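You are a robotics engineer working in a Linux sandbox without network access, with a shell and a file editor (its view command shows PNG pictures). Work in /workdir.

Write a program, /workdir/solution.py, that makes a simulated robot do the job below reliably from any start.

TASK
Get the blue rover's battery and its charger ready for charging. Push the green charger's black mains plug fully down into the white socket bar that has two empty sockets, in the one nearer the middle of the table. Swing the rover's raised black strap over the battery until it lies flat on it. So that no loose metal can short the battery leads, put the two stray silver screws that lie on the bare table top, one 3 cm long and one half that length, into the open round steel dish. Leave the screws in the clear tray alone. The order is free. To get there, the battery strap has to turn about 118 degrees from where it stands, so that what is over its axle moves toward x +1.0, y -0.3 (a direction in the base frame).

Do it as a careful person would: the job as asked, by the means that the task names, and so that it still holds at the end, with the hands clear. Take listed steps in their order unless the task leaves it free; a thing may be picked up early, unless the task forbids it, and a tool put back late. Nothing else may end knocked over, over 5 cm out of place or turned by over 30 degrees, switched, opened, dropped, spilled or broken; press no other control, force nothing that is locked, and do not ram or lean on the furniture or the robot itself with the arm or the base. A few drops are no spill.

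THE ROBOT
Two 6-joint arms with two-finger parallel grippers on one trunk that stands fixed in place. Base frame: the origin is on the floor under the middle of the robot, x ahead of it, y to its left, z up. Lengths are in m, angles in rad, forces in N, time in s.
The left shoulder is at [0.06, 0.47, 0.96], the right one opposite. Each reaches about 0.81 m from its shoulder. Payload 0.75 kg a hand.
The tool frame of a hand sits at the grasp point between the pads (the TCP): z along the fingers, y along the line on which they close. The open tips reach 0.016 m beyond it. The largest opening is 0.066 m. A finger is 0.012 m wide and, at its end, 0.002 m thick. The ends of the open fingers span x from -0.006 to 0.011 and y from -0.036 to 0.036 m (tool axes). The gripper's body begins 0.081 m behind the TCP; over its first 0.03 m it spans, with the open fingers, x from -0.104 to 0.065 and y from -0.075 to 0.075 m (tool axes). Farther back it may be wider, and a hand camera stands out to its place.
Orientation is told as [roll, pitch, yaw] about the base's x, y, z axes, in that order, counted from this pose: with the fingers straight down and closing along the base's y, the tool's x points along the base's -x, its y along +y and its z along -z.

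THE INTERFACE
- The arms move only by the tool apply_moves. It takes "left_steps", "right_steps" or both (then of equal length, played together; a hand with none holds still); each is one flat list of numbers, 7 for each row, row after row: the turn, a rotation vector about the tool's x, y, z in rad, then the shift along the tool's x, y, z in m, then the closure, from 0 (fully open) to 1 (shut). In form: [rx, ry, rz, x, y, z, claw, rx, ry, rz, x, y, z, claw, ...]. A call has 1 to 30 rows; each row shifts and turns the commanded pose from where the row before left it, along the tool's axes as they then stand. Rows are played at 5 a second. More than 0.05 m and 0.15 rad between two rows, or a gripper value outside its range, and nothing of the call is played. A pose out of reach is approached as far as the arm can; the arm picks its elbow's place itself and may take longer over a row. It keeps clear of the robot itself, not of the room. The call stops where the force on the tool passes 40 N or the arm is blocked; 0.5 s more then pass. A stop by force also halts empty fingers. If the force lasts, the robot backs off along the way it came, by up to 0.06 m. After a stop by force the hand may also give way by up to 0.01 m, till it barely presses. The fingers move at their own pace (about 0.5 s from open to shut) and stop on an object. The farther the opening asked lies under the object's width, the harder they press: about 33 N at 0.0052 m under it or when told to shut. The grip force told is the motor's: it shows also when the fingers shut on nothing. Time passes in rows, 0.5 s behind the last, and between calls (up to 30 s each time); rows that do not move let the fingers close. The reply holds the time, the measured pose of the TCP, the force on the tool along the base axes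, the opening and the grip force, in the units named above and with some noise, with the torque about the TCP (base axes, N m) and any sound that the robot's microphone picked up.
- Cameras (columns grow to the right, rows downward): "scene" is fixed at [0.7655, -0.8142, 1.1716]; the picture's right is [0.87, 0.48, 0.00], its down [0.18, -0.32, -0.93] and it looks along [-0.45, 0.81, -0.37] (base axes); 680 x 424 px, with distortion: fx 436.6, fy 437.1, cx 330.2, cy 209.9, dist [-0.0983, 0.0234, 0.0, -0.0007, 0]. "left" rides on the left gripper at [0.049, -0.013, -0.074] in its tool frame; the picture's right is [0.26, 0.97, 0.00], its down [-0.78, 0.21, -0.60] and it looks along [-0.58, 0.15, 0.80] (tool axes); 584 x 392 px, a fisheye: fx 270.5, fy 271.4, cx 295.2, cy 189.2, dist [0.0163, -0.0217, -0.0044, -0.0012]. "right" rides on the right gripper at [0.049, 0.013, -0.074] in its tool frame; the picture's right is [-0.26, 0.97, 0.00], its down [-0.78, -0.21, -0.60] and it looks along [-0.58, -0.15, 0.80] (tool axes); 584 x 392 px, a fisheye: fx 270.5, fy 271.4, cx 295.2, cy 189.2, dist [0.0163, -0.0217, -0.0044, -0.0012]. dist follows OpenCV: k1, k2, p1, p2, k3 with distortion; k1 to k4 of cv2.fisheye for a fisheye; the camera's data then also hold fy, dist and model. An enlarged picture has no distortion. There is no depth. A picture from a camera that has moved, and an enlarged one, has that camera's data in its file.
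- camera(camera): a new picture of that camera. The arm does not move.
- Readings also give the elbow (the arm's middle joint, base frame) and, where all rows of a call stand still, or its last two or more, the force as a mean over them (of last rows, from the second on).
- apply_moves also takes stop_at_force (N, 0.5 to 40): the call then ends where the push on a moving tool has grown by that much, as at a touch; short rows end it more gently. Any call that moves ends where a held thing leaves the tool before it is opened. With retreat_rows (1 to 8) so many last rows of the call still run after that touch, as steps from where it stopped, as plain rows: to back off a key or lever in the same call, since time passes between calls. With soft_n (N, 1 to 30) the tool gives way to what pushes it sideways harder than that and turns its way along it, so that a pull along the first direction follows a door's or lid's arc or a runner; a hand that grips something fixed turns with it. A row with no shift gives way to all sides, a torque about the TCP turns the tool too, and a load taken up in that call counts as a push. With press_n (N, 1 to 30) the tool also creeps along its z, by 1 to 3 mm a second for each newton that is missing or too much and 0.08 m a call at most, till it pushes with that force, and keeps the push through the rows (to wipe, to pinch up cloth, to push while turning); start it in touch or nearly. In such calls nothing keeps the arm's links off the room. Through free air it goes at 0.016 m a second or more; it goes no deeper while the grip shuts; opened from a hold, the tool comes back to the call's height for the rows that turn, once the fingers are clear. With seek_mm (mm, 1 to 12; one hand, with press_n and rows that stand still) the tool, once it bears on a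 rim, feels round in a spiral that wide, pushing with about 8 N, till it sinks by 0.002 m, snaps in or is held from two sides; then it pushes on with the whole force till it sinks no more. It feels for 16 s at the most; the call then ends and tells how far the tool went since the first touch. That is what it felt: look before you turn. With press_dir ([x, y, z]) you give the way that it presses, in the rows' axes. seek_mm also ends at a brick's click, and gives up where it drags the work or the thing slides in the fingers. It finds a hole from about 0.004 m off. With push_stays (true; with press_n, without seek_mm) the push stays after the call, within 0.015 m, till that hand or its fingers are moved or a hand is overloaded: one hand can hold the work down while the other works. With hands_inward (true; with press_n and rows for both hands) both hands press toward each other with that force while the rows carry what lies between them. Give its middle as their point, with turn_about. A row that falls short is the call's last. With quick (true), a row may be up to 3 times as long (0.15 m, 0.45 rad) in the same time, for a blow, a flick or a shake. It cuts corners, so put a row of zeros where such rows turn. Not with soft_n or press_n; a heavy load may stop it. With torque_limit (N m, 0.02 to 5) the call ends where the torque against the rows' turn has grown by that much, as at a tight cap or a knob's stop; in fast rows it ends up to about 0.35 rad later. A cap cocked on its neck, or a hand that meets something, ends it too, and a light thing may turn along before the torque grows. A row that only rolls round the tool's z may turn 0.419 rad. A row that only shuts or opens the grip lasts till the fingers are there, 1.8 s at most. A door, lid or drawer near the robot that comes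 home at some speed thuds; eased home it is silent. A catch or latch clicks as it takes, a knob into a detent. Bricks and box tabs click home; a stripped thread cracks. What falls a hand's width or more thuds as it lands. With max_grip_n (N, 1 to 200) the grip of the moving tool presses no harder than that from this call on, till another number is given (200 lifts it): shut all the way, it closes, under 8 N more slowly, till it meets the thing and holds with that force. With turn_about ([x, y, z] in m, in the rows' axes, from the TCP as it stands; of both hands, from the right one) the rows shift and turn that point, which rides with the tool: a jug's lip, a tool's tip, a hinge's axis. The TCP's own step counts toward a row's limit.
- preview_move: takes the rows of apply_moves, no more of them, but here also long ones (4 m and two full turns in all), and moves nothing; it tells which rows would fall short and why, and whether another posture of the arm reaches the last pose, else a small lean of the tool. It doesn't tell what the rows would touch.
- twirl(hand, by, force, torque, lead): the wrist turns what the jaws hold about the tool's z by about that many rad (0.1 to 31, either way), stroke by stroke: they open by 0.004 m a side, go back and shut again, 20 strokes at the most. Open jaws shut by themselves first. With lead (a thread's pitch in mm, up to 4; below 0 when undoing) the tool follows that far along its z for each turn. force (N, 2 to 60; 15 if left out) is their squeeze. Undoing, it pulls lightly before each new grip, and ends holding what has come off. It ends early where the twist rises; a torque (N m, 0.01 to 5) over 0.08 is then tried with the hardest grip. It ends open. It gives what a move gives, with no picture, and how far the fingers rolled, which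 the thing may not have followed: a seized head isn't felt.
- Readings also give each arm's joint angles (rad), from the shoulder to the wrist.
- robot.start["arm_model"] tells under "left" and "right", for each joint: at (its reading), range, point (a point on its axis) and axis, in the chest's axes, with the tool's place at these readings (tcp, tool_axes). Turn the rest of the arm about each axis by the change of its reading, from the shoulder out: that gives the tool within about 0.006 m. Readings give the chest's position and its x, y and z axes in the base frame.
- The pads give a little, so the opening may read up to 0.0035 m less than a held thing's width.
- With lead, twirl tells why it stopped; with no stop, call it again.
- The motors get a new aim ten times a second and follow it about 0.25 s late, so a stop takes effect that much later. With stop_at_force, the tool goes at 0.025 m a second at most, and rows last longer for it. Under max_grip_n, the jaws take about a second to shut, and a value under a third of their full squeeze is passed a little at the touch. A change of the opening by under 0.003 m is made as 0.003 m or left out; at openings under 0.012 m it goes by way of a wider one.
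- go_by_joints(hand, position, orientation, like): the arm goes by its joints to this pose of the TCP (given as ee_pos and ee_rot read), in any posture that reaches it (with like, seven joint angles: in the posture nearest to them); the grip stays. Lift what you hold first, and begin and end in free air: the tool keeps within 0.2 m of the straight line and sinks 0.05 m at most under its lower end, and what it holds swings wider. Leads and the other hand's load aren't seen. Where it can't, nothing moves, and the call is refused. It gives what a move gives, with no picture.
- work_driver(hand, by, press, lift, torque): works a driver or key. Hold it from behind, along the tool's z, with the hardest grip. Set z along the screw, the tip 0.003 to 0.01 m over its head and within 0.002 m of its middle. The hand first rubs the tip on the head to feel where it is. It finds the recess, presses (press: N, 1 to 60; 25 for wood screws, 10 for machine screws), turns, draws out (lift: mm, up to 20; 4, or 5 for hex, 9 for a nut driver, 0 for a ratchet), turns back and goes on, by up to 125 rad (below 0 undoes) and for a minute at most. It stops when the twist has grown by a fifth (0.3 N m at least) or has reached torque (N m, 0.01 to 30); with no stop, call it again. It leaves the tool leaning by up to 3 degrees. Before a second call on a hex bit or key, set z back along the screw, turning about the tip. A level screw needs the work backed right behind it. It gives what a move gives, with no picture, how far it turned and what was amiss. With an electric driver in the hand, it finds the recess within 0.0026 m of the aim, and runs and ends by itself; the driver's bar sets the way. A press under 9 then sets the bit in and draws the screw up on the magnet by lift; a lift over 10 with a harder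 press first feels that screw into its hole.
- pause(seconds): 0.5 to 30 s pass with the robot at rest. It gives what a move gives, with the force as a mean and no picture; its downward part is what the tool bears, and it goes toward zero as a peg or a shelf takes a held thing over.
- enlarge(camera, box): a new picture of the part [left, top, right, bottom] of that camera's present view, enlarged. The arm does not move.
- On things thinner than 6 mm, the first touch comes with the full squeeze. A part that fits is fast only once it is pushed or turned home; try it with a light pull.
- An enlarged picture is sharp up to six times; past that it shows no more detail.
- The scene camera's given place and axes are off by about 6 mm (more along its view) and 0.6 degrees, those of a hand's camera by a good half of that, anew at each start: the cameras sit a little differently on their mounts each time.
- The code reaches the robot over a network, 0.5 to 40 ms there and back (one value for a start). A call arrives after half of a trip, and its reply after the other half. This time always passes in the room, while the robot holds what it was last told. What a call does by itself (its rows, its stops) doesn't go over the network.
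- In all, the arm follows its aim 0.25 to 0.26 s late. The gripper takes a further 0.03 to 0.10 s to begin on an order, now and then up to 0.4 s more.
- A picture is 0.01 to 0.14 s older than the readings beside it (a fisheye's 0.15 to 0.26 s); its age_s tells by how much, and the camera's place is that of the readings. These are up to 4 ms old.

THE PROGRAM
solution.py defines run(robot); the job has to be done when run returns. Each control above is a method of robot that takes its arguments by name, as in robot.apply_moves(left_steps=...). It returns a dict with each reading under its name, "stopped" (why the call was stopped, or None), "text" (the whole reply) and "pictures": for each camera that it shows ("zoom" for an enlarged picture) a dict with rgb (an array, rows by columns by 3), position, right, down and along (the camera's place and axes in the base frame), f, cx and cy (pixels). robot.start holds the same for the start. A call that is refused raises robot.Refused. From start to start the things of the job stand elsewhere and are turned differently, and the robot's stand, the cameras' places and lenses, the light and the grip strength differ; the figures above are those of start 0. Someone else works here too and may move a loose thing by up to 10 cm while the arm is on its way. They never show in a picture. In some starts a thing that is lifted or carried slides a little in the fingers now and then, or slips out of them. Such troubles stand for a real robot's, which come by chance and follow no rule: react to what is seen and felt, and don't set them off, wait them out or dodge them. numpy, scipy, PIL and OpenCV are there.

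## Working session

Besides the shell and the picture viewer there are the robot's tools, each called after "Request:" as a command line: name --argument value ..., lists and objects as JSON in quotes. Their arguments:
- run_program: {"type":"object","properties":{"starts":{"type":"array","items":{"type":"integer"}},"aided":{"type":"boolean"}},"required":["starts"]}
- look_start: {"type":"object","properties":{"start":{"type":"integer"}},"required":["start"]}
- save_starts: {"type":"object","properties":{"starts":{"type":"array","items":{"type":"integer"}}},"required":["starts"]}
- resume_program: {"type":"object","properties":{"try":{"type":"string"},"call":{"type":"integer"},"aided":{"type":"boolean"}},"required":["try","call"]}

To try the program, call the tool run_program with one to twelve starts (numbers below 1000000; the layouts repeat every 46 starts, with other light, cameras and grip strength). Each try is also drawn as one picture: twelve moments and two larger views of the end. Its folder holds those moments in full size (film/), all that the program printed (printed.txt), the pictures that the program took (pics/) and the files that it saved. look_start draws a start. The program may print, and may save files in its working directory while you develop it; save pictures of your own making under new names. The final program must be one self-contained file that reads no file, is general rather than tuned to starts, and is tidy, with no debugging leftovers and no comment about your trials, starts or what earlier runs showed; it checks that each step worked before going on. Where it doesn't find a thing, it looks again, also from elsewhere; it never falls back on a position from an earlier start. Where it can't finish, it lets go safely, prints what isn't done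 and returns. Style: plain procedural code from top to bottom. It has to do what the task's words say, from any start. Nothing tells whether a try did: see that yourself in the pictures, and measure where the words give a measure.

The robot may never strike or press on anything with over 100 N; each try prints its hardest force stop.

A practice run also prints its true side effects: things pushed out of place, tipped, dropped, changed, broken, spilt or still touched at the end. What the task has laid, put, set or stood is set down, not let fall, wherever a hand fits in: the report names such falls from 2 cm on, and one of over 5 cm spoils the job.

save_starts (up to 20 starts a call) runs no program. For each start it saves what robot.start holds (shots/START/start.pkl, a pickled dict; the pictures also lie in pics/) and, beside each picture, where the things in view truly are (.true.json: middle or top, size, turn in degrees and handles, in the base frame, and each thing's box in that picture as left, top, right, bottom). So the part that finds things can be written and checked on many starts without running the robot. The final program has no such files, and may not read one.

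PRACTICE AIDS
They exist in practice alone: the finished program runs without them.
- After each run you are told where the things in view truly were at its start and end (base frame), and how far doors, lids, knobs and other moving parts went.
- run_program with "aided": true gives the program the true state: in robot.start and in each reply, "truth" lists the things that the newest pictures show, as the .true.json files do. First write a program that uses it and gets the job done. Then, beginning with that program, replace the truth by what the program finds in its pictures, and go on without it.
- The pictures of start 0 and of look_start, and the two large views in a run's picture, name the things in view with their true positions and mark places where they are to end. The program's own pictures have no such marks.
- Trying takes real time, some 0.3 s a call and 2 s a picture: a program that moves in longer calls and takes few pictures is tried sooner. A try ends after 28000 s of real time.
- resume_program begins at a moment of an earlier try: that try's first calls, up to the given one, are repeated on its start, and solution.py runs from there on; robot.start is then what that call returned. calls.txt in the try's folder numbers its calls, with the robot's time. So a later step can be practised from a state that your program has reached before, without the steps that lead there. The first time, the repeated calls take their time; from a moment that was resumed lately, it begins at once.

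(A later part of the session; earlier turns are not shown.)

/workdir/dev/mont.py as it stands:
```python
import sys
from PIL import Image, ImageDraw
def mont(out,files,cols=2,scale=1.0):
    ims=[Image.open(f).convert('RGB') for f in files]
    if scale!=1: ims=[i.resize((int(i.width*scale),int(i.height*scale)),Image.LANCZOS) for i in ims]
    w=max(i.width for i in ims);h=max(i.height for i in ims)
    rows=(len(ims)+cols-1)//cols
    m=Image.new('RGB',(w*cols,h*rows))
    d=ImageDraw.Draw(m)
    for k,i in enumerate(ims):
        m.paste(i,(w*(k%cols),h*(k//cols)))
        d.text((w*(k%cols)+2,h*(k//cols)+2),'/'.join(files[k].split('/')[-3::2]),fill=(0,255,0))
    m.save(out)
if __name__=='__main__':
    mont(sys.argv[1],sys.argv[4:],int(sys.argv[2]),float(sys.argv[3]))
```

View /workdir/dev/a.png

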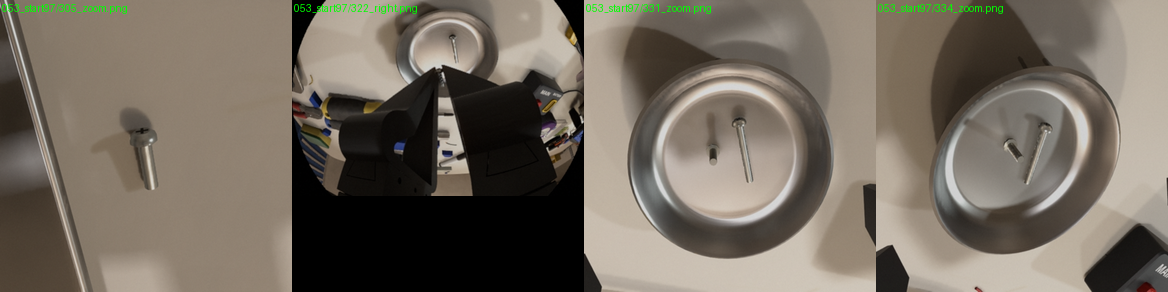

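View /workdir/dev/b.png

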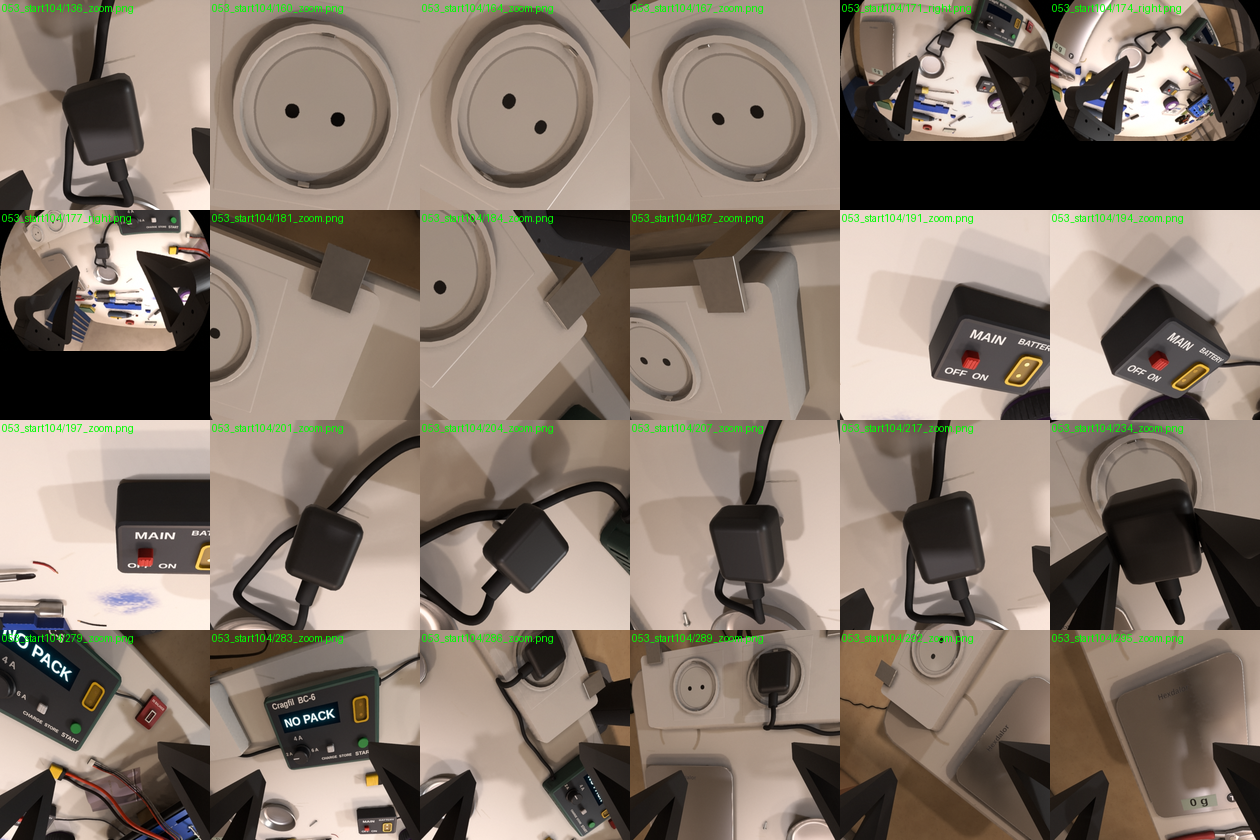

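Request:
run_program --starts '[105,106,107,108,109,110,111,121,129,131,136,181]'

```text
start 105: the program ran to its end; ended at 493 s after 306 calls; force stops 0; side effects: none; picture: runs/054_start105/film.png
truly, at the start (base frame, m): battery charger plug middle [0.568, -0.123, 0.761], turned -100.0 degrees; socket middle [0.352, -0.26, 0.768], turned 90.0 degrees; battery strap middle [0.472, 0.309, 0.88], turned to 120.0 degrees (shut -3.0, open 170.0); long screw middle [0.573, -0.038, 0.742], turned -101.0 degrees; steel parts dish middle [0.579, -0.231, 0.752], turned -19.0 degrees; short screw middle [0.48, -0.24, 0.742], turned 22.0 degrees; balance wire middle [0.45, 0.171, 0.798]; balance wire middle [0.453, 0.169, 0.799]; balance wire middle [0.456, 0.168, 0.798]; balance wire middle [0.458, 0.168, 0.798]; battery power lead middle [0.484, 0.142, 0.799]; balance board middle [0.34, 0.105, 0.744], turned 90.0 degrees; start button middle [0.407, 0.012, 0.788], slid to -0.0 (shut 0.0, open 0.002); battery return lead middle [0.495, 0.14, 0.796]; balance board lead middle [0.344, 0.061, 0.746]; charger mode switch middle [0.407, -0.03, 0.789], slid to 0.0 (shut 0.0, open 0.01)
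truly, at the end (base frame, m): battery charger plug middle [0.352, -0.26, 0.782], turned 90.0 degrees; socket middle [0.352, -0.26, 0.768], turned 90.0 degrees; battery strap middle [0.52, 0.296, 0.852], turned to -0.4 degrees (shut -3.0, open 170.0); long screw middle [0.563, -0.232, 0.749], turned -153.0 degrees; steel parts dish middle [0.579, -0.231, 0.752], turned -20.0 degrees; short screw middle [0.581, -0.242, 0.749], turned 31.0 degrees; slotted wall panel middle [0.408, 0.381, 0.849], turned 76.0 degrees; motor nut middle [0.419, 0.284, 0.827], turned 76.0 degrees; rover battery middle [0.518, 0.317, 0.839], turned 76.0 degrees; rover chassis middle [0.56, 0.447, 0.805], turned 76.0 degrees; controller module middle [0.595, 0.388, 0.849], turned 76.0 degrees; timber stand middle [0.525, 0.331, 0.776], turned 76.0 degrees; organiser lid middle [0.525, 0.673, 0.818], turned to 91.0 degrees (shut 0.0, open 92.0); battery charger cord middle [0.405, -0.204, 0.772]; kitchen scale middle [0.57, -0.405, 0.749], turned 90.0 degrees; balance wire middle [0.451, 0.17, 0.798]
truly, parts that move: battery strap turns from -3 (shut) to 170 (open) degrees: 120 at the start, -0.4 to 120 on the way, -0.4 at the end; start button slides from 0 (shut) to 2 (open) mm: -0 at the start, -0 to -0 on the way, -0 at the end; charger mode switch slides from 0 (shut) to 10 (open) mm: 0 at the start, 0 to 0 on the way, 0 at the end; charge current dial turns from 0 (shut) to 180 (open) degrees: 0 at the start, 0 to 0 on the way, 0 at the end; drive wheel turns from 0 (shut) to 360 (open) degrees: 0 at the start, 0 to 0 on the way, 0 at the end; organiser lid turns from 0 (shut) to 92 (open) degrees: 91 at the start, 91 to 91 on the way, 91 at the end; test button slides from 0 (shut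) to 1 (open) mm: -0 at the start, -0 to -0 on the way, -0 at the end; main switch slides from 0 (shut) to 10 (open) mm: 0 at the start, 0 to 0 on the way, 0 at the end

start 106: the program ran to its end; ended at 536 s after 346 calls; force stops 0; side effects: none; picture: runs/054_start106/film.png
truly, at the start (base frame, m): battery charger plug middle [0.54, -0.121, 0.761], turned -128.0 degrees; socket middle [0.352, -0.26, 0.768], turned 90.0 degrees; battery strap middle [0.472, 0.309, 0.88], turned to 120.0 degrees (shut -3.0, open 170.0); long screw middle [0.548, -0.076, 0.742], turned -173.0 degrees; steel parts dish middle [0.581, -0.23, 0.752], turned -149.0 degrees; short screw middle [0.441, -0.358, 0.742], turned 44.0 degrees; charge current dial middle [0.408, -0.071, 0.793], turned to 0.0 degrees (shut 0.0, open 180.0); motor nut middle [0.417, 0.286, 0.827], turned 75.0 degrees; motor nut middle [0.441, 0.278, 0.827], turned 75.0 degrees; balance wire middle [0.45, 0.171, 0.798]; balance wire middle [0.453, 0.169, 0.799]; charger mode switch middle [0.407, -0.03, 0.789], slid to 0.0 (shut 0.0, open 0.01); balance wire middle [0.456, 0.168, 0.798]; balance wire middle [0.458, 0.168, 0.798]; motor nut middle [0.426, 0.315, 0.827], turned 75.0 degrees; battery charger middle [0.385, -0.035, 0.762], turned 90.0 degrees
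truly, at the end (base frame, m): battery charger plug middle [0.352, -0.26, 0.782], turned 90.0 degrees; socket middle [0.352, -0.26, 0.768], turned 90.0 degrees; battery strap middle [0.521, 0.295, 0.852], turned to -0.4 degrees (shut -3.0, open 170.0); long screw middle [0.568, -0.229, 0.749], turned -154.0 degrees; steel parts dish middle [0.581, -0.23, 0.752], turned -149.0 degrees; short screw middle [0.58, -0.236, 0.749], turned 22.0 degrees; slotted wall panel middle [0.409, 0.38, 0.849], turned 76.0 degrees; motor nut middle [0.429, 0.312, 0.827], turned 76.0 degrees; motor nut middle [0.42, 0.283, 0.827], turned 76.0 degrees; rover battery middle [0.519, 0.316, 0.839], turned 76.0 degrees; rover chassis middle [0.56, 0.446, 0.805], turned 76.0 degrees; controller module middle [0.595, 0.388, 0.849], turned 76.0 degrees; timber stand middle [0.525, 0.33, 0.776], turned 76.0 degrees; organiser lid middle [0.525, 0.673, 0.818], turned to 91.0 degrees (shut 0.0, open 92.0); battery charger cord middle [0.404, -0.207, 0.773]; kitchen scale middle [0.57, -0.405, 0.749], turned 90.0 degrees
truly, parts that move: battery strap turns from -3 (shut) to 170 (open) degrees: 120 at the start, -0.4 to 120 on the way, -0.4 at the end; charge current dial turns from 0 (shut) to 180 (open) degrees: 0 at the start, 0 to 0 on the way, 0 at the end; charger mode switch slides from 0 (shut) to 10 (open) mm: 0 at the start, 0 to 0 on the way, 0 at the end; start button slides from 0 (shut) to 2 (open) mm: -0 at the start, -0 to -0 on the way, -0 at the end; drive wheel turns from 0 (shut) to 360 (open) degrees: 0 at the start, 0 to 0 on the way, 0 at the end; organiser lid turns from 0 (shut) to 92 (open) degrees: 91 at the start, 91 to 91 on the way, 91 at the end; drive wheel turns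 from 0 (shut) to 360 (open) degrees: 0 at the start, 0 to 0 on the way, 0 at the end; drive wheel turns from 0 (shut) to 360 (open) degrees: 0 at the start, 0 to 0 on the way, 0 at the end

start 107: the program ran to its end; ended at 471 s after 307 calls; force stops 0; side effects: none; picture: runs/054_start107/film.png
truly, at the start (base frame, m): battery charger plug middle [0.524, -0.213, 0.761], turned -167.0 degrees; socket middle [0.402, -0.31, 0.768], turned 90.0 degrees; battery strap middle [0.522, 0.259, 0.88], turned to 120.0 degrees (shut -3.0, open 170.0); steel parts dish middle [0.622, -0.249, 0.752], turned -156.0 degrees; charge current dial middle [0.458, -0.121, 0.793], turned to 0.0 degrees (shut 0.0, open 180.0); battery charger cord middle [0.463, -0.166, 0.778]; charger mode switch middle [0.457, -0.08, 0.789], slid to 0.0 (shut 0.0, open 0.01); battery charger middle [0.435, -0.085, 0.762], turned 90.0 degrees; start button middle [0.457, -0.038, 0.788], slid to -0.0 (shut 0.0, open 0.002); balance board lead middle [0.394, 0.011, 0.746]; balance board middle [0.39, 0.055, 0.744], turned 90.0 degrees; yellow battery plug middle [0.55, -0.021, 0.747], turned -90.0 degrees; balance wire middle [0.5, 0.121, 0.798]; balance wire middle [0.503, 0.119, 0.799]; balance wire middle [0.506, 0.118, 0.798]; motor nut middle [0.491, 0.228, 0.827], turned 75.0 degrees
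truly, at the end (base frame, m): battery charger plug middle [0.402, -0.31, 0.782], turned 90.0 degrees; socket middle [0.402, -0.31, 0.768], turned 90.0 degrees; battery strap middle [0.568, 0.247, 0.852], turned to -0.4 degrees (shut -3.0, open 170.0); long screw middle [0.635, -0.253, 0.749], turned 24.0 degrees; steel parts dish middle [0.622, -0.249, 0.752], turned -156.0 degrees; short screw middle [0.615, -0.242, 0.749], turned 16.0 degrees; slotted wall panel middle [0.457, 0.333, 0.849], turned 75.0 degrees; battery charger cord middle [0.448, -0.232, 0.787]; rover battery middle [0.567, 0.267, 0.839], turned 75.0 degrees; rover chassis middle [0.609, 0.397, 0.805], turned 75.0 degrees; organiser lid middle [0.575, 0.623, 0.818], turned to 91.0 degrees (shut 0.0, open 92.0); controller module middle [0.644, 0.338, 0.849], turned 75.0 degrees; terminal block middle [0.502, 0.652, 0.75], turned 33.0 degrees; timber stand middle [0.573, 0.282, 0.776], turned 75.0 degrees; terminal block middle [0.492, 0.684, 0.75], turned 45.0 degrees; kitchen scale middle [0.62, -0.455, 0.749], turned 90.0 degrees
truly, parts that move: battery strap turns from -3 (shut) to 170 (open) degrees: 120 at the start, -0.4 to 120 on the way, -0.4 at the end; charge current dial turns from 0 (shut) to 180 (open) degrees: 0 at the start, 0 to 0 on the way, 0 at the end; charger mode switch slides from 0 (shut) to 10 (open) mm: 0 at the start, 0 to 0 on the way, 0 at the end; start button slides from 0 (shut) to 2 (open) mm: -0 at the start, -0 to -0 on the way, -0 at the end; drive wheel turns from 0 (shut) to 360 (open) degrees: 0 at the start, 0 to 0 on the way, 0 at the end; drive wheel turns from 0 (shut) to 360 (open) degrees: 0 at the start, 0 to 0 on the way, 0 at the end; drive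 wheel turns from 0 (shut) to 360 (open) degrees: 0 at the start, 0 to 0 on the way, 0 at the end; organiser lid turns from 0 (shut) to 92 (open) degrees: 91 at the start, 91 to 91 on the way, 91 at the end

start 108: the program ran to its end; ended at 591 s after 385 calls; force stops 3, the hardest at 48 N; side effects: none; picture: runs/054_start108/film.png
truly, at the start (base frame, m): battery charger plug middle [0.47, -0.312, 0.761], turned -164.0 degrees; socket middle [0.352, -0.31, 0.768], turned 90.0 degrees; battery strap middle [0.472, 0.259, 0.88], turned to 120.0 degrees (shut -3.0, open 170.0); long screw middle [0.559, -0.153, 0.742], turned -103.0 degrees; steel parts dish middle [0.59, -0.25, 0.752], turned 90.0 degrees; charge current dial middle [0.408, -0.121, 0.793], turned to 0.0 degrees (shut 0.0, open 180.0); charger mode switch middle [0.407, -0.08, 0.789], slid to 0.0 (shut 0.0, open 0.01); start button middle [0.407, -0.038, 0.788], slid to -0.0 (shut 0.0, open 0.002); battery charger middle [0.385, -0.085, 0.762], turned 90.0 degrees; motor nut middle [0.417, 0.236, 0.827], turned 75.0 degrees; balance wire middle [0.45, 0.121, 0.798]; balance wire middle [0.453, 0.119, 0.799]; balance wire middle [0.456, 0.118, 0.798]; balance wire middle [0.458, 0.118, 0.798]; motor nut middle [0.441, 0.228, 0.827], turned 75.0 degrees; balance board middle [0.34, 0.055, 0.744], turned 90.0 degrees
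truly, at the end (base frame, m): battery charger plug middle [0.352, -0.31, 0.781], turned 90.0 degrees; socket middle [0.352, -0.31, 0.768], turned 90.0 degrees; battery strap middle [0.519, 0.246, 0.852], turned to -0.4 degrees (shut -3.0, open 170.0); long screw middle [0.577, -0.249, 0.749], turned -158.0 degrees; steel parts dish middle [0.59, -0.25, 0.752], turned 90.0 degrees; short screw middle [0.594, -0.265, 0.749], turned 36.0 degrees; slotted wall panel middle [0.408, 0.332, 0.849], turned 76.0 degrees; motor nut middle [0.418, 0.234, 0.827], turned 76.0 degrees; rover battery middle [0.518, 0.267, 0.839], turned 76.0 degrees; rover chassis middle [0.56, 0.397, 0.805], turned 76.0 degrees; drive wheel middle [0.394, 0.256, 0.778], turned to 0.0 degrees (shut 0.0, open 360.0); organiser lid middle [0.525, 0.623, 0.818], turned to 91.0 degrees (shut 0.0, open 92.0); controller module middle [0.594, 0.338, 0.849], turned 76.0 degrees; battery charger cord middle [0.415, -0.256, 0.757]; timber stand middle [0.524, 0.281, 0.776], turned 76.0 degrees; kitchen scale middle [0.57, -0.455, 0.749], turned 90.0 degrees
truly, parts that move: battery strap turns from -3 (shut) to 170 (open) degrees: 120 at the start, -0.4 to 120 on the way, -0.4 at the end; charge current dial turns from 0 (shut) to 180 (open) degrees: 0 at the start, 0 to 0 on the way, 0 at the end; charger mode switch slides from 0 (shut) to 10 (open) mm: 0 at the start, 0 to 0 on the way, 0 at the end; start button slides from 0 (shut) to 2 (open) mm: -0 at the start, -0 to -0 on the way, -0 at the end; drive wheel turns from 0 (shut) to 360 (open) degrees: 0 at the start, 0 to 0 on the way, 0 at the end; drive wheel turns from 0 (shut) to 360 (open) degrees: 0 at the start, 0 to 0 on the way, 0 at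 the end; drive wheel turns from 0 (shut) to 360 (open) degrees: 0 at the start, 0 to 0 on the way, 0 at the end; organiser lid turns from 0 (shut) to 92 (open) degrees: 91 at the start, 91 to 91 on the way, 91 at the end

start 109: the program ran to its end; ended at 549 s after 357 calls; force stops 0; side effects: none; picture: runs/054_start109/film.png
truly, at the start (base frame, m): battery charger plug middle [0.538, -0.242, 0.761], turned -25.0 degrees; socket middle [0.402, -0.31, 0.768], turned 90.0 degrees; battery strap middle [0.522, 0.259, 0.88], turned to 120.0 degrees (shut -3.0, open 170.0); long screw middle [0.629, -0.092, 0.742], turned 77.0 degrees; steel parts dish middle [0.62, -0.291, 0.752], turned -90.0 degrees; short screw middle [0.606, -0.22, 0.742], turned 53.0 degrees; charge current dial middle [0.458, -0.121, 0.793], turned to 0.0 degrees (shut 0.0, open 180.0); charger mode switch middle [0.457, -0.08, 0.789], slid to 0.0 (shut 0.0, open 0.01); balance wire middle [0.5, 0.121, 0.798]; balance wire middle [0.503, 0.119, 0.799]; balance wire middle [0.506, 0.118, 0.798]; balance wire middle [0.508, 0.118, 0.798]; balance board middle [0.39, 0.055, 0.744], turned 90.0 degrees; battery charger cord middle [0.514, -0.235, 0.755]; battery charger middle [0.435, -0.085, 0.762], turned 90.0 degrees; balance board lead middle [0.394, 0.011, 0.746]
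truly, at the end (base frame, m): battery charger plug middle [0.402, -0.31, 0.782], turned 90.0 degrees; socket middle [0.402, -0.31, 0.768], turned 90.0 degrees; battery strap middle [0.568, 0.246, 0.852], turned to -0.4 degrees (shut -3.0, open 170.0); long screw middle [0.63, -0.298, 0.749], turned 19.0 degrees; steel parts dish middle [0.62, -0.291, 0.752], turned -90.0 degrees; short screw middle [0.613, -0.283, 0.749], turned 9.0 degrees; slotted wall panel middle [0.457, 0.332, 0.849], turned 76.0 degrees; motor nut middle [0.468, 0.235, 0.827], turned 76.0 degrees; rover battery middle [0.567, 0.267, 0.839], turned 76.0 degrees; battery charger cord middle [0.482, -0.247, 0.77]; organiser lid middle [0.575, 0.623, 0.818], turned to 91.0 degrees (shut 0.0, open 92.0); rover chassis middle [0.609, 0.397, 0.805], turned 76.0 degrees; controller module middle [0.644, 0.338, 0.849], turned 76.0 degrees; terminal block middle [0.502, 0.652, 0.75], turned 33.0 degrees; timber stand middle [0.574, 0.281, 0.776], turned 76.0 degrees; terminal block middle [0.492, 0.684, 0.75], turned 45.0 degrees
truly, parts that move: battery strap turns from -3 (shut) to 170 (open) degrees: 120 at the start, -0.4 to 120 on the way, -0.4 at the end; charge current dial turns from 0 (shut) to 180 (open) degrees: 0 at the start, 0 to 0 on the way, 0 at the end; charger mode switch slides from 0 (shut) to 10 (open) mm: 0 at the start, 0 to 0 on the way, 0 at the end; start button slides from 0 (shut) to 2 (open) mm: -0 at the start, -0 to -0 on the way, -0 at the end; drive wheel turns from 0 (shut) to 360 (open) degrees: 0 at the start, 0 to 0 on the way, 0 at the end; drive wheel turns from 0 (shut) to 360 (open) degrees: 0 at the start, 0 to 0 on the way, 0 at the end; drive wheel turns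 from 0 (shut) to 360 (open) degrees: 0 at the start, 0 to 0 on the way, 0 at the end; organiser lid turns from 0 (shut) to 92 (open) degrees: 91 at the start, 91 to 91 on the way, 91 at the end

start 110: the program ran to its end; ended at 461 s after 297 calls; force stops 0; side effects: none; picture: runs/054_start110/film.png
truly, at the start (base frame, m): battery charger plug middle [0.518, -0.148, 0.761], turned 54.0 degrees; socket middle [0.352, -0.31, 0.768], turned 90.0 degrees; battery strap middle [0.472, 0.259, 0.88], turned to 120.0 degrees (shut -3.0, open 170.0); long screw middle [0.57, -0.094, 0.742], turned 123.0 degrees; steel parts dish middle [0.593, -0.275, 0.752], turned 104.0 degrees; short screw middle [0.42, -0.377, 0.742], turned 101.0 degrees; motor nut middle [0.417, 0.236, 0.827], turned 75.0 degrees; balance wire middle [0.45, 0.121, 0.798]; balance wire middle [0.453, 0.119, 0.799]; motor nut middle [0.441, 0.228, 0.827], turned 75.0 degrees; balance wire middle [0.456, 0.118, 0.798]; balance wire middle [0.458, 0.118, 0.798]; charge current dial middle [0.408, -0.121, 0.793], turned to 0.0 degrees (shut 0.0, open 180.0); motor nut middle [0.426, 0.265, 0.827], turned 75.0 degrees; battery power lead middle [0.484, 0.092, 0.799]; motor nut middle [0.45, 0.259, 0.827], turned 75.0 degrees
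truly, at the end (base frame, m): battery charger plug middle [0.352, -0.31, 0.781], turned 90.0 degrees; socket middle [0.352, -0.31, 0.768], turned 90.0 degrees; battery strap middle [0.519, 0.246, 0.852], turned to -0.5 degrees (shut -3.0, open 170.0); long screw middle [0.581, -0.278, 0.749], turned 153.0 degrees; steel parts dish middle [0.593, -0.275, 0.752], turned 104.0 degrees; short screw middle [0.589, -0.268, 0.749], turned 107.0 degrees; slotted wall panel middle [0.408, 0.331, 0.849], turned 76.0 degrees; motor nut middle [0.427, 0.263, 0.827], turned 76.0 degrees; motor nut middle [0.418, 0.234, 0.827], turned 76.0 degrees; motor nut middle [0.443, 0.226, 0.827], turned 76.0 degrees; rover battery middle [0.518, 0.266, 0.839], turned 76.0 degrees; drive wheel middle [0.394, 0.255, 0.778], turned to 0.0 degrees (shut 0.0, open 360.0); rover chassis middle [0.56, 0.396, 0.805], turned 76.0 degrees; organiser lid middle [0.525, 0.623, 0.818], turned to 91.0 degrees (shut 0.0, open 92.0); battery charger cord middle [0.406, -0.259, 0.758]; controller module middle [0.595, 0.338, 0.849], turned 76.0 degrees
truly, parts that move: battery strap turns from -3 (shut) to 170 (open) degrees: 120 at the start, -0.5 to 120 on the way, -0.5 at the end; charge current dial turns from 0 (shut) to 180 (open) degrees: 0 at the start, 0 to 0 on the way, 0 at the end; start button slides from 0 (shut) to 2 (open) mm: -0 at the start, -0 to -0 on the way, -0 at the end; drive wheel turns from 0 (shut) to 360 (open) degrees: 0 at the start, 0 to 0 on the way, 0 at the end; drive wheel turns from 0 (shut) to 360 (open) degrees: 0 at the start, 0 to 0 on the way, 0 at the end; drive wheel turns from 0 (shut) to 360 (open) degrees: 0 at the start, 0 to 0 on the way, 0 at the end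; organiser lid turns from 0 (shut) to 92 (open) degrees: 91 at the start, 91 to 91 on the way, 91 at the end; drive wheel turns from 0 (shut) to 360 (open) degrees: 0 at the start, 0 to 0 on the way, 0 at the end

start 111: the program ran to its end; ended at 450 s after 285 calls; force stops 0; side effects: none; picture: runs/054_start111/film.png
truly, at the start (base frame, m): battery charger plug middle [0.47, -0.26, 0.761], turned 90.0 degrees; socket middle [0.352, -0.31, 0.768], turned 90.0 degrees; battery strap middle [0.472, 0.259, 0.88], turned to 120.0 degrees (shut -3.0, open 170.0); long screw middle [0.548, -0.178, 0.742], turned 52.0 degrees; steel parts dish middle [0.566, -0.276, 0.752], turned -46.0 degrees; charge current dial middle [0.408, -0.121, 0.793], turned to 0.0 degrees (shut 0.0, open 180.0); balance wire middle [0.45, 0.121, 0.798]; balance wire middle [0.453, 0.119, 0.799]; motor nut middle [0.417, 0.236, 0.827], turned 75.0 degrees; balance wire middle [0.456, 0.118, 0.798]; start button middle [0.407, -0.038, 0.788], slid to -0.0 (shut 0.0, open 0.002); balance wire middle [0.458, 0.118, 0.798]; balance board middle [0.34, 0.055, 0.744], turned 90.0 degrees; balance board lead middle [0.344, 0.011, 0.746]; charger mode switch middle [0.407, -0.08, 0.789], slid to 0.0 (shut 0.0, open 0.01); battery power lead middle [0.484, 0.092, 0.799]
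truly, at the end (base frame, m): battery charger plug middle [0.352, -0.31, 0.781], turned 90.0 degrees; socket middle [0.352, -0.31, 0.768], turned 90.0 degrees; battery strap middle [0.519, 0.246, 0.852], turned to -0.4 degrees (shut -3.0, open 170.0); long screw middle [0.577, -0.281, 0.749], turned 20.0 degrees; steel parts dish middle [0.566, -0.276, 0.752], turned -46.0 degrees; short screw middle [0.566, -0.269, 0.749], turned 19.0 degrees; slotted wall panel middle [0.408, 0.331, 0.849], turned 76.0 degrees; rover battery middle [0.518, 0.266, 0.839], turned 76.0 degrees; organiser lid middle [0.525, 0.623, 0.818], turned to 91.0 degrees (shut 0.0, open 92.0); rover chassis middle [0.56, 0.396, 0.805], turned 76.0 degrees; controller module middle [0.595, 0.338, 0.849], turned 76.0 degrees; battery charger cord middle [0.429, -0.25, 0.769]; timber stand middle [0.524, 0.281, 0.776], turned 76.0 degrees; terminal block middle [0.452, 0.652, 0.75], turned 33.0 degrees; kitchen scale middle [0.57, -0.455, 0.749], turned 90.0 degrees; terminal block middle [0.442, 0.684, 0.75], turned 45.0 degrees
truly, parts that move: battery strap turns from -3 (shut) to 170 (open) degrees: 120 at the start, -0.4 to 120 on the way, -0.4 at the end; charge current dial turns from 0 (shut) to 180 (open) degrees: 0 at the start, 0 to 0 on the way, 0 at the end; start button slides from 0 (shut) to 2 (open) mm: -0 at the start, -0 to -0 on the way, -0 at the end; charger mode switch slides from 0 (shut) to 10 (open) mm: 0 at the start, 0 to 0 on the way, 0 at the end; drive wheel turns from 0 (shut) to 360 (open) degrees: 0 at the start, 0 to 0 on the way, 0 at the end; organiser lid turns from 0 (shut) to 92 (open) degrees: 91 at the start, 91 to 91 on the way, 91 at the end; main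 switch slides from 0 (shut) to 10 (open) mm: 0 at the start, 0 to 0 on the way, 0 at the end; kitchen scale tare button slides from 0 (shut) to 2 (open) mm: -0 at the start, -0 to -0 on the way, -0 at the end

start 121: the program ran to its end; ended at 499 s after 314 calls; force stops 0; side effects: none; picture: runs/054_start121/film.png
truly, at the start (base frame, m): battery charger plug middle [0.477, -0.159, 0.761], turned -75.0 degrees; socket middle [0.352, -0.26, 0.768], turned 90.0 degrees; battery strap middle [0.472, 0.309, 0.88], turned to 120.0 degrees (shut -3.0, open 170.0); long screw middle [0.541, -0.094, 0.742], turned -33.0 degrees; steel parts dish middle [0.572, -0.224, 0.752], turned -74.0 degrees; short screw middle [0.466, -0.275, 0.742], turned -129.0 degrees; charge current dial middle [0.408, -0.071, 0.793], turned to 0.0 degrees (shut 0.0, open 180.0); charger mode switch middle [0.407, -0.03, 0.789], slid to 0.0 (shut 0.0, open 0.01); balance wire middle [0.45, 0.171, 0.798]; balance wire middle [0.453, 0.169, 0.799]; motor nut middle [0.417, 0.286, 0.827], turned 75.0 degrees; balance wire middle [0.456, 0.168, 0.798]; balance wire middle [0.458, 0.168, 0.798]; motor nut middle [0.441, 0.278, 0.827], turned 75.0 degrees; battery charger middle [0.385, -0.035, 0.762], turned 90.0 degrees; battery charger cord middle [0.424, -0.174, 0.764]
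truly, at the end (base frame, m): battery charger plug middle [0.352, -0.26, 0.782], turned 90.0 degrees; socket middle [0.352, -0.26, 0.768], turned 90.0 degrees; battery strap middle [0.519, 0.296, 0.852], turned to -0.4 degrees (shut -3.0, open 170.0); long screw middle [0.575, -0.213, 0.749], turned 24.0 degrees; steel parts dish middle [0.572, -0.224, 0.752], turned -74.0 degrees; short screw middle [0.576, -0.248, 0.749], turned 171.0 degrees; slotted wall panel middle [0.408, 0.381, 0.849], turned 76.0 degrees; rover battery middle [0.518, 0.316, 0.839], turned 76.0 degrees; drive wheel middle [0.395, 0.305, 0.778], turned to 0.0 degrees (shut 0.0, open 360.0); rover chassis middle [0.56, 0.447, 0.805], turned 76.0 degrees; controller module middle [0.595, 0.388, 0.849], turned 76.0 degrees; timber stand middle [0.524, 0.331, 0.776], turned 76.0 degrees; organiser lid middle [0.525, 0.673, 0.818], turned to 91.0 degrees (shut 0.0, open 92.0); battery charger cord middle [0.428, -0.206, 0.768]; kitchen scale middle [0.57, -0.405, 0.749], turned 90.0 degrees; balance wire middle [0.451, 0.17, 0.798]
truly, parts that move: battery strap turns from -3 (shut) to 170 (open) degrees: 120 at the start, -0.4 to 120 on the way, -0.4 at the end; charge current dial turns from 0 (shut) to 180 (open) degrees: 0 at the start, 0 to 0 on the way, 0 at the end; charger mode switch slides from 0 (shut) to 10 (open) mm: 0 at the start, 0 to 0 on the way, 0 at the end; start button slides from 0 (shut) to 2 (open) mm: -0 at the start, -0 to -0 on the way, -0 at the end; drive wheel turns from 0 (shut) to 360 (open) degrees: 0 at the start, 0 to 0 on the way, 0 at the end; organiser lid turns from 0 (shut) to 92 (open) degrees: 91 at the start, 91 to 91 on the way, 91 at the end; test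 button slides from 0 (shut) to 1 (open) mm: -0 at the start, -0 to -0 on the way, -0 at the end; main switch slides from 0 (shut) to 10 (open) mm: 0 at the start, 0 to 0 on the way, 0 at the end

start 129: the program ran to its end; ended at 494 s after 300 calls; force stops 0; side effects: none; picture: runs/054_start129/film.png
truly, at the start (base frame, m): battery charger plug middle [0.555, -0.385, 0.761], turned -107.0 degrees; socket middle [0.352, -0.36, 0.768], turned 90.0 degrees; battery strap middle [0.472, 0.209, 0.88], turned to 120.0 degrees (shut -3.0, open 170.0); steel parts dish middle [0.588, -0.284, 0.752], turned 51.0 degrees; short screw middle [0.436, -0.51, 0.742], turned -175.0 degrees; motor nut middle [0.416, 0.186, 0.827], turned 75.0 degrees; motor nut middle [0.441, 0.178, 0.827], turned 75.0 degrees; balance wire middle [0.45, 0.071, 0.798]; balance wire middle [0.453, 0.069, 0.799]; balance wire middle [0.456, 0.068, 0.798]; balance wire middle [0.458, 0.068, 0.798]; motor nut middle [0.425, 0.215, 0.827], turned 75.0 degrees; battery power lead middle [0.484, 0.042, 0.799]; battery return lead middle [0.495, 0.04, 0.796]; slotted wall panel middle [0.407, 0.284, 0.849], turned 75.0 degrees; drive wheel middle [0.393, 0.208, 0.778], turned to 0.0 degrees (shut 0.0, open 360.0)
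truly, at the end (base frame, m): battery charger plug middle [0.352, -0.36, 0.782], turned 90.0 degrees; socket middle [0.352, -0.36, 0.768], turned 90.0 degrees; battery strap middle [0.519, 0.196, 0.852], turned to -0.4 degrees (shut -3.0, open 170.0); long screw middle [0.578, -0.28, 0.749], turned -160.0 degrees; steel parts dish middle [0.588, -0.284, 0.752], turned 51.0 degrees; short screw middle [0.589, -0.295, 0.749], turned -175.0 degrees; slotted wall panel middle [0.408, 0.281, 0.849], turned 76.0 degrees; organiser lid middle [0.525, 0.573, 0.818], turned to 91.0 degrees (shut 0.0, open 92.0); battery charger cord middle [0.42, -0.305, 0.76]; motor nut middle [0.427, 0.213, 0.827], turned 76.0 degrees; motor nut middle [0.418, 0.184, 0.827], turned 76.0 degrees; rover battery middle [0.518, 0.216, 0.839], turned 76.0 degrees; rover chassis middle [0.559, 0.347, 0.805], turned 76.0 degrees; controller module middle [0.594, 0.288, 0.849], turned 76.0 degrees; motor nut middle [0.443, 0.176, 0.827], turned 76.0 degrees; terminal block middle [0.442, 0.634, 0.75], turned 45.0 degrees
truly, parts that move: battery strap turns from -3 (shut) to 170 (open) degrees: 120 at the start, -0.4 to 120 on the way, -0.4 at the end; drive wheel turns from 0 (shut) to 360 (open) degrees: 0 at the start, 0 to 0 on the way, 0 at the end; reverse switch slides from 0 (shut) to 3 (open) mm: 0 at the start, 0 to 0 on the way, 0 at the end; drive wheel turns from 0 (shut) to 360 (open) degrees: 0 at the start, 0 to 0 on the way, 0 at the end; drive wheel turns from 0 (shut) to 360 (open) degrees: 0 at the start, 0 to 0 on the way, 0 at the end; organiser lid turns from 0 (shut) to 92 (open) degrees: 91 at the start, 91 to 91 on the way, 91 at the end; charge current dial turns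 from 0 (shut) to 180 (open) degrees: 0 at the start, 0 to 0 on the way, 0 at the end; drive wheel turns from 0 (shut) to 360 (open) degrees: 0 at the start, 0 to 0 on the way, 0 at the end

start 131: the program ran to its end; ended at 475 s after 306 calls; force stops 0; side effects: none; picture: runs/054_start131/film.png
truly, at the start (base frame, m): battery charger plug middle [0.505, -0.269, 0.761], turned -68.0 degrees; socket middle [0.352, -0.31, 0.768], turned 90.0 degrees; battery strap middle [0.472, 0.259, 0.88], turned to 120.0 degrees (shut -3.0, open 170.0); long screw middle [0.574, -0.111, 0.742], turned -131.0 degrees; steel parts dish middle [0.59, -0.25, 0.752], turned 90.0 degrees; short screw middle [0.518, -0.348, 0.742], turned 36.0 degrees; motor nut middle [0.416, 0.236, 0.827], turned 75.0 degrees; balance wire middle [0.45, 0.121, 0.798]; balance wire middle [0.453, 0.119, 0.799]; balance wire middle [0.456, 0.118, 0.798]; motor nut middle [0.441, 0.228, 0.827], turned 75.0 degrees; balance wire middle [0.458, 0.118, 0.798]; battery power lead middle [0.484, 0.092, 0.799]; motor nut middle [0.425, 0.265, 0.827], turned 75.0 degrees; battery return lead middle [0.495, 0.09, 0.796]; start button middle [0.407, -0.038, 0.788], slid to -0.0 (shut 0.0, open 0.002)
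truly, at the end (base frame, m): battery charger plug middle [0.352, -0.31, 0.782], turned -90.0 degrees; socket middle [0.352, -0.31, 0.768], turned 90.0 degrees; battery strap middle [0.518, 0.246, 0.852], turned to -0.4 degrees (shut -3.0, open 170.0); long screw middle [0.581, -0.263, 0.749], turned -157.0 degrees; steel parts dish middle [0.59, -0.25, 0.752], turned 90.0 degrees; short screw middle [0.59, -0.238, 0.749], turned 13.0 degrees; slotted wall panel middle [0.407, 0.332, 0.849], turned 76.0 degrees; motor nut middle [0.426, 0.264, 0.827], turned 76.0 degrees; motor nut middle [0.417, 0.235, 0.827], turned 76.0 degrees; motor nut middle [0.442, 0.227, 0.827], turned 76.0 degrees; battery charger cord middle [0.324, -0.24, 0.781]; rover battery middle [0.517, 0.267, 0.839], turned 76.0 degrees; rover chassis middle [0.559, 0.397, 0.805], turned 76.0 degrees; organiser lid middle [0.525, 0.623, 0.818], turned to 91.0 degrees (shut 0.0, open 92.0); controller module middle [0.594, 0.338, 0.849], turned 76.0 degrees; timber stand middle [0.523, 0.281, 0.776], turned 75.0 degrees
truly, parts that move: battery strap turns from -3 (shut) to 170 (open) degrees: 120 at the start, -0.4 to 120 on the way, -0.4 at the end; start button slides from 0 (shut) to 2 (open) mm: -0 at the start, -0 to -0 on the way, -0 at the end; drive wheel turns from 0 (shut) to 360 (open) degrees: 0 at the start, 0 to 0 on the way, 0 at the end; organiser lid turns from 0 (shut) to 92 (open) degrees: 91 at the start, 91 to 91 on the way, 91 at the end; charge current dial turns from 0 (shut) to 180 (open) degrees: 0 at the start, 0 to 0 on the way, 0 at the end; charger mode switch slides from 0 (shut) to 10 (open) mm: 0 at the start, 0 to 0 on the way, 0 at the end; main switch slides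 from 0 (shut) to 10 (open) mm: 0 at the start, 0 to 0 on the way, 0 at the end; kitchen scale tare button slides from 0 (shut) to 2 (open) mm: -0 at the start, -0 to -0 on the way, -0 at the end

start 136: the program ran to its end; ended at 463 s after 297 calls; force stops 0; side effects: none; picture: runs/054_start136/film.png
truly, at the start (base frame, m): battery charger plug middle [0.549, -0.304, 0.761], turned -173.0 degrees; socket middle [0.402, -0.31, 0.768], turned 90.0 degrees; battery strap middle [0.522, 0.259, 0.88], turned to 120.0 degrees (shut -3.0, open 170.0); long screw middle [0.594, -0.123, 0.742], turned 31.0 degrees; steel parts dish middle [0.633, -0.209, 0.752], turned 179.0 degrees; short screw middle [0.498, -0.33, 0.742], turned -18.0 degrees; balance wire middle [0.5, 0.121, 0.798]; balance wire middle [0.503, 0.119, 0.799]; balance wire middle [0.506, 0.118, 0.798]; balance wire middle [0.508, 0.118, 0.798]; balance board middle [0.39, 0.055, 0.744], turned 90.0 degrees; balance board lead middle [0.394, 0.011, 0.746]; start button middle [0.457, -0.038, 0.788], slid to -0.0 (shut 0.0, open 0.002); battery power lead middle [0.534, 0.092, 0.799]; battery return lead middle [0.545, 0.09, 0.796]; charger mode switch middle [0.457, -0.08, 0.789], slid to 0.0 (shut 0.0, open 0.01)
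truly, at the end (base frame, m): battery charger plug middle [0.402, -0.31, 0.782], turned 90.0 degrees; socket middle [0.402, -0.31, 0.768], turned 90.0 degrees; battery strap middle [0.568, 0.246, 0.852], turned to -0.4 degrees (shut -3.0, open 170.0); long screw middle [0.639, -0.218, 0.749], turned 24.0 degrees; steel parts dish middle [0.633, -0.209, 0.752], turned 179.0 degrees; short screw middle [0.628, -0.203, 0.749], turned 24.0 degrees; slotted wall panel middle [0.457, 0.333, 0.849], turned 75.0 degrees; drive wheel middle [0.443, 0.257, 0.778], turned to 0.0 degrees (shut 0.0, open 360.0); rover battery middle [0.567, 0.267, 0.839], turned 75.0 degrees; battery charger cord middle [0.464, -0.258, 0.76]; rover chassis middle [0.609, 0.397, 0.805], turned 75.0 degrees; organiser lid middle [0.575, 0.623, 0.818], turned to 91.0 degrees (shut 0.0, open 92.0); controller module middle [0.644, 0.338, 0.849], turned 75.0 degrees; timber stand middle [0.573, 0.281, 0.776], turned 75.0 degrees; terminal block middle [0.502, 0.652, 0.75], turned 33.0 degrees; kitchen scale middle [0.62, -0.455, 0.749], turned 90.0 degrees
truly, parts that move: battery strap turns from -3 (shut) to 170 (open) degrees: 120 at the start, -0.4 to 120 on the way, -0.4 at the end; start button slides from 0 (shut) to 2 (open) mm: -0 at the start, -0 to -0 on the way, -0 at the end; charger mode switch slides from 0 (shut) to 10 (open) mm: 0 at the start, 0 to 0 on the way, 0 at the end; drive wheel turns from 0 (shut) to 360 (open) degrees: 0 at the start, 0 to 0 on the way, 0 at the end; drive wheel turns from 0 (shut) to 360 (open) degrees: 0 at the start, 0 to 0 on the way, 0 at the end; drive wheel turns from 0 (shut) to 360 (open) degrees: 0 at the start, 0 to 0 on the way, 0 at the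 end; organiser lid turns from 0 (shut) to 92 (open) degrees: 91 at the start, 91 to 91 on the way, 91 at the end; drive wheel turns from 0 (shut) to 360 (open) degrees: 0 at the start, 0 to 0 on the way, 0 at the end

start 181: the program ran to its end; ended at 460 s after 292 calls; force stops 0; side effects: none; picture: runs/054_start181/film.png
truly, at the start (base frame, m): battery charger plug middle [0.422, -0.369, 0.761], turned -168.0 degrees; socket middle [0.352, -0.31, 0.768], turned 90.0 degrees; battery strap middle [0.472, 0.259, 0.88], turned to 120.0 degrees (shut -3.0, open 170.0); long screw middle [0.602, -0.097, 0.742], turned -6.0 degrees; steel parts dish middle [0.559, -0.211, 0.752], turned -18.0 degrees; short screw middle [0.626, -0.319, 0.742], turned -5.0 degrees; balance wire middle [0.45, 0.121, 0.798]; balance wire middle [0.453, 0.119, 0.799]; balance wire middle [0.456, 0.118, 0.798]; balance wire middle [0.458, 0.118, 0.798]; start button middle [0.407, -0.038, 0.788], slid to -0.0 (shut 0.0, open 0.002); battery power lead middle [0.484, 0.092, 0.799]; battery return lead middle [0.495, 0.09, 0.796]; balance board middle [0.34, 0.055, 0.744], turned 90.0 degrees; balance board lead middle [0.344, 0.011, 0.746]; charger mode switch middle [0.407, -0.08, 0.789], slid to 0.0 (shut 0.0, open 0.01)
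truly, at the end (base frame, m): battery charger plug middle [0.352, -0.31, 0.782], turned 90.0 degrees; socket middle [0.352, -0.31, 0.768], turned 90.0 degrees; battery strap middle [0.52, 0.245, 0.852], turned to -0.4 degrees (shut -3.0, open 170.0); long screw middle [0.564, -0.216, 0.749], turned 27.0 degrees; steel parts dish middle [0.559, -0.211, 0.752], turned -18.0 degrees; short screw middle [0.555, -0.206, 0.749], turned 30.0 degrees; slotted wall panel middle [0.408, 0.33, 0.849], turned 76.0 degrees; motor nut middle [0.419, 0.233, 0.827], turned 76.0 degrees; motor nut middle [0.444, 0.225, 0.827], turned 76.0 degrees; rover battery middle [0.519, 0.266, 0.839], turned 76.0 degrees; rover chassis middle [0.56, 0.396, 0.805], turned 76.0 degrees; organiser lid middle [0.525, 0.623, 0.818], turned to 91.0 degrees (shut 0.0, open 92.0); controller module middle [0.595, 0.338, 0.849], turned 76.0 degrees; battery charger cord middle [0.418, -0.255, 0.759]; timber stand middle [0.525, 0.28, 0.776], turned 76.0 degrees; kitchen scale middle [0.57, -0.455, 0.749], turned 90.0 degrees
truly, parts that move: battery strap turns from -3 (shut) to 170 (open) degrees: 120 at the start, -0.4 to 120 on the way, -0.4 at the end; start button slides from 0 (shut) to 2 (open) mm: -0 at the start, -0 to -0 on the way, -0 at the end; charger mode switch slides from 0 (shut) to 10 (open) mm: 0 at the start, 0 to 0 on the way, 0 at the end; drive wheel turns from 0 (shut) to 360 (open) degrees: 0 at the start, 0 to 0 on the way, 0 at the end; organiser lid turns from 0 (shut) to 92 (open) degrees: 91 at the start, 91 to 91 on the way, 91 at the end; charge current dial turns from 0 (shut) to 180 (open) degrees: 0 at the start, 0 to 0 on the way, 0 at the end; main switch slides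 from 0 (shut) to 10 (open) mm: 0 at the start, 0 to 0 on the way, 0 at the end; kitchen scale tare button slides from 0 (shut) to 2 (open) mm: -0 at the start, -0 to -0 on the way, -0 at the end
```

```bash
cd /workdir && for d in runs/054_start*; do echo -n "$(basename $d):$(wc -c < $d/printed.txt) "; done; echo; md5sum solution.py runs/05[1-4]_start*/solution.py | awk '{print $1}' | sort | uniq -c; grep -n -E "open\(|pickle|truth|imread|imwrite|np\.load|print\(|start [0-9]" solution.py; for s in 106 108 109; do echo "$s: $(ls runs/054_start$s/pics | grep png | sed -n 27,100p | sed 's/_zoom.png/z/;s/_right.png/R/' | tr '\n' ' ')"; done; sed -n 1424,1508p solution.py
```

```text
054_start105:0 054_start106:0 054_start107:0 054_start108:0 054_start109:0 054_start110:0 054_start111:0 054_start121:0 054_start129:0 054_start131:0 054_start136:0 054_start181:0 
     46 ba44a07e4071c2271f4bf5292dfc17f6
1494:        print(f"Not done: {name} ({trouble}).")
106: 107z 110z 114z 117z 121z 124z 128z 131z 135z 145z 167z 178z 222z 225z 229z 232z 235z 238z 241z 245z 248z 251z 254z 258z 261z 264z 267z 271z 274z 277z 285z 308R 316z 319z 322z 326z 329z 332z 335z 338z 342z 345z 348z 352z 371R 380z 383z 
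108: 107z 110z 114z 117z 121z 124z 133z 152z 199z 202z 205z 209R 212R 215R 219z 222z 225z 232z 246z 280z 283z 286z 290z 293z 296z 299z 302z 306z 309z 312z 315z 318z 321z 325z 329z 332z 335z 344z 366R 375z 378z 381z 384z 387z 393z 413R 421z 424z 
109: 107z 110z 114z 117z 121z 124z 132z 150z 154z 157z 160R 164R 167R 170z 174z 177z 180z 184z 187z 197z 215z 254z 257z 261z 264z 267z 270z 273z 277z 280z 283z 286z 289z 293z 296z 299z 303z 306z 309z 313z 335R 344z 347z 350z 353z 356z 362z 384R 392z 395z 
def at_rim(dish, places):
    """Those of the places where the dish's rim hides a screw or keeps the fingers off it."""
    return [place for place in places if DISH_RADIUS - 0.004 < np.linalg.norm((place - dish)[:2]) < 0.066]


def slide_dish(arm, dish, home, cramped):
    """Draws the dish clear of a place, by the inside of its wall, to where it first stood or close by that."""
    apart = (home - cramped) * [1, 1, 0]
    goal = home + unit(apart) * np.clip(0.082 - np.linalg.norm(apart), 0, 0.028)
    if np.linalg.norm(goal - dish) > 0.005:
        start, end, out = (pose_in_dish(arm, place, 0.0) for place in (dish, goal + unit(goal - dish) * 0.034, goal))
        travel(arm, start[0] + UP * 0.028, start[1])
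        set_fingers(arm, 0.002)
        settle(arm, 0.002)
        if find_dish([look(arm)], dish, 0.006, least=0.35) is not None and glide(arm, *start, step=0.005):
            glide(arm, *end, step=0.004, free=False)
            glide(arm, *out, step=0.008, free=False)
        let_go(arm)
    return look_into_dish(arm, goal)


def clear_screws(arm, shots, socket):
    """Searches the table for the screws and moves one after the other, till both show in the dish."""
    wanted, candidates, dismissed = set(SCREWS), [], []
    dish = home = locate_dish(arm, shots, np.array([0.58, -0.24, DISH_RIM]))
    tours = failures = covered = 0
    while wanted and failures < 12:
        screw = locate_screw(arm, candidates, wanted, dismissed)
        if screw is None:
            if tours == 6:
                break
            if tours == 2:
                hidden = at_rim(dish, dismissed + [dish + along(outward(arm, dish)) * 0.055])[0]
                (dish, covered), dismissed = slide_dish(arm, dish, home, hidden), []
            shots = tour(arm, search_tour(socket, tours), (-1) ** tours, enlarged=True)
            dish = locate_dish(arm, shots, dish)
            candidates = worth_a_look(arm, screw_candidates(shots), dish, dismissed)[:7]
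            tours += 1
            continue
        if at_rim(dish, [screw.centre]):
            dish, covered = slide_dish(arm, dish, home, screw.centre)
        aside = 0.008 if len(wanted) == 2 else -0.008
        last_place, carried = move_screw(arm, screw, socket, dish, aside, (0, 0, 0.4, -0.4)[failures % 4])
        if carried:
            before, (dish, covered) = covered, look_into_dish(arm, dish)
            if covered > before + SCREW_AREA:
                wanted.remove(screw.name)
                continue
        failures += 1
        shots = tour(arm, circle(last_place), enlarged=True)
        nearby = worth_a_look(arm, screw_candidates(shots), dish, dismissed)[:4] + [screw.centre]
        candidates = sorted(nearby, key=lambda place: np.linalg.norm(place - last_place)) + candidates
    if wanted:
        raise Trouble(" and ".join(f"the {name}" for name in sorted(wanted)) + " did not show in the dish")


# ---------------------------------------------------------------- the job

def survey(arm):
    """Calibrates the arm over its half of the bench. Returns the pictures and the socket."""
    shots = calibrated_tour(arm, RIGHT_TOUR)
    socket = locate_socket(arm, shots)
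    return shots, socket


def do(arm, name, step, *arguments):
    """Carries out one step of the job and returns its result, or else prints that it is not done."""
    try:
        return step(arm, *arguments)
    except Exception as trouble:
        print(f"Not done: {name} ({trouble}).")
        return None


def run(robot):
    left, right = new_arm(robot, "left"), new_arm(robot, "right")
    do(right, "taking the right hand aside", park)
    do(left, "folding the battery strap down", fold_strap)
    do(left, "taking the left hand aside", park)
    surveyed = do(right, "plugging the charger in and putting the screws into the dish", survey)
    if surveyed is not None:
        shots, socket = surveyed
        do(right, "plugging the charger in", plug_in, shots, socket)
        do(right, "putting the screws into the dish", clear_screws, shots, socket)
    do(right, "taking the right hand aside", park)
```

```bash
cd /workdir && B=$(ls runs/054_start108/pics/*.png | sed -n 33,50p); python3 dev/mont.py dev/a.png 6 0.36 $B; B=$(ls runs/054_start106/pics/*.png | sed -n 33,50p); C=$(ls runs/054_start109/pics/*.png | sed -n 33,50p); python3 dev/mont.py dev/b.png 9 0.25 $B $C
```

```text
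(no output)
```

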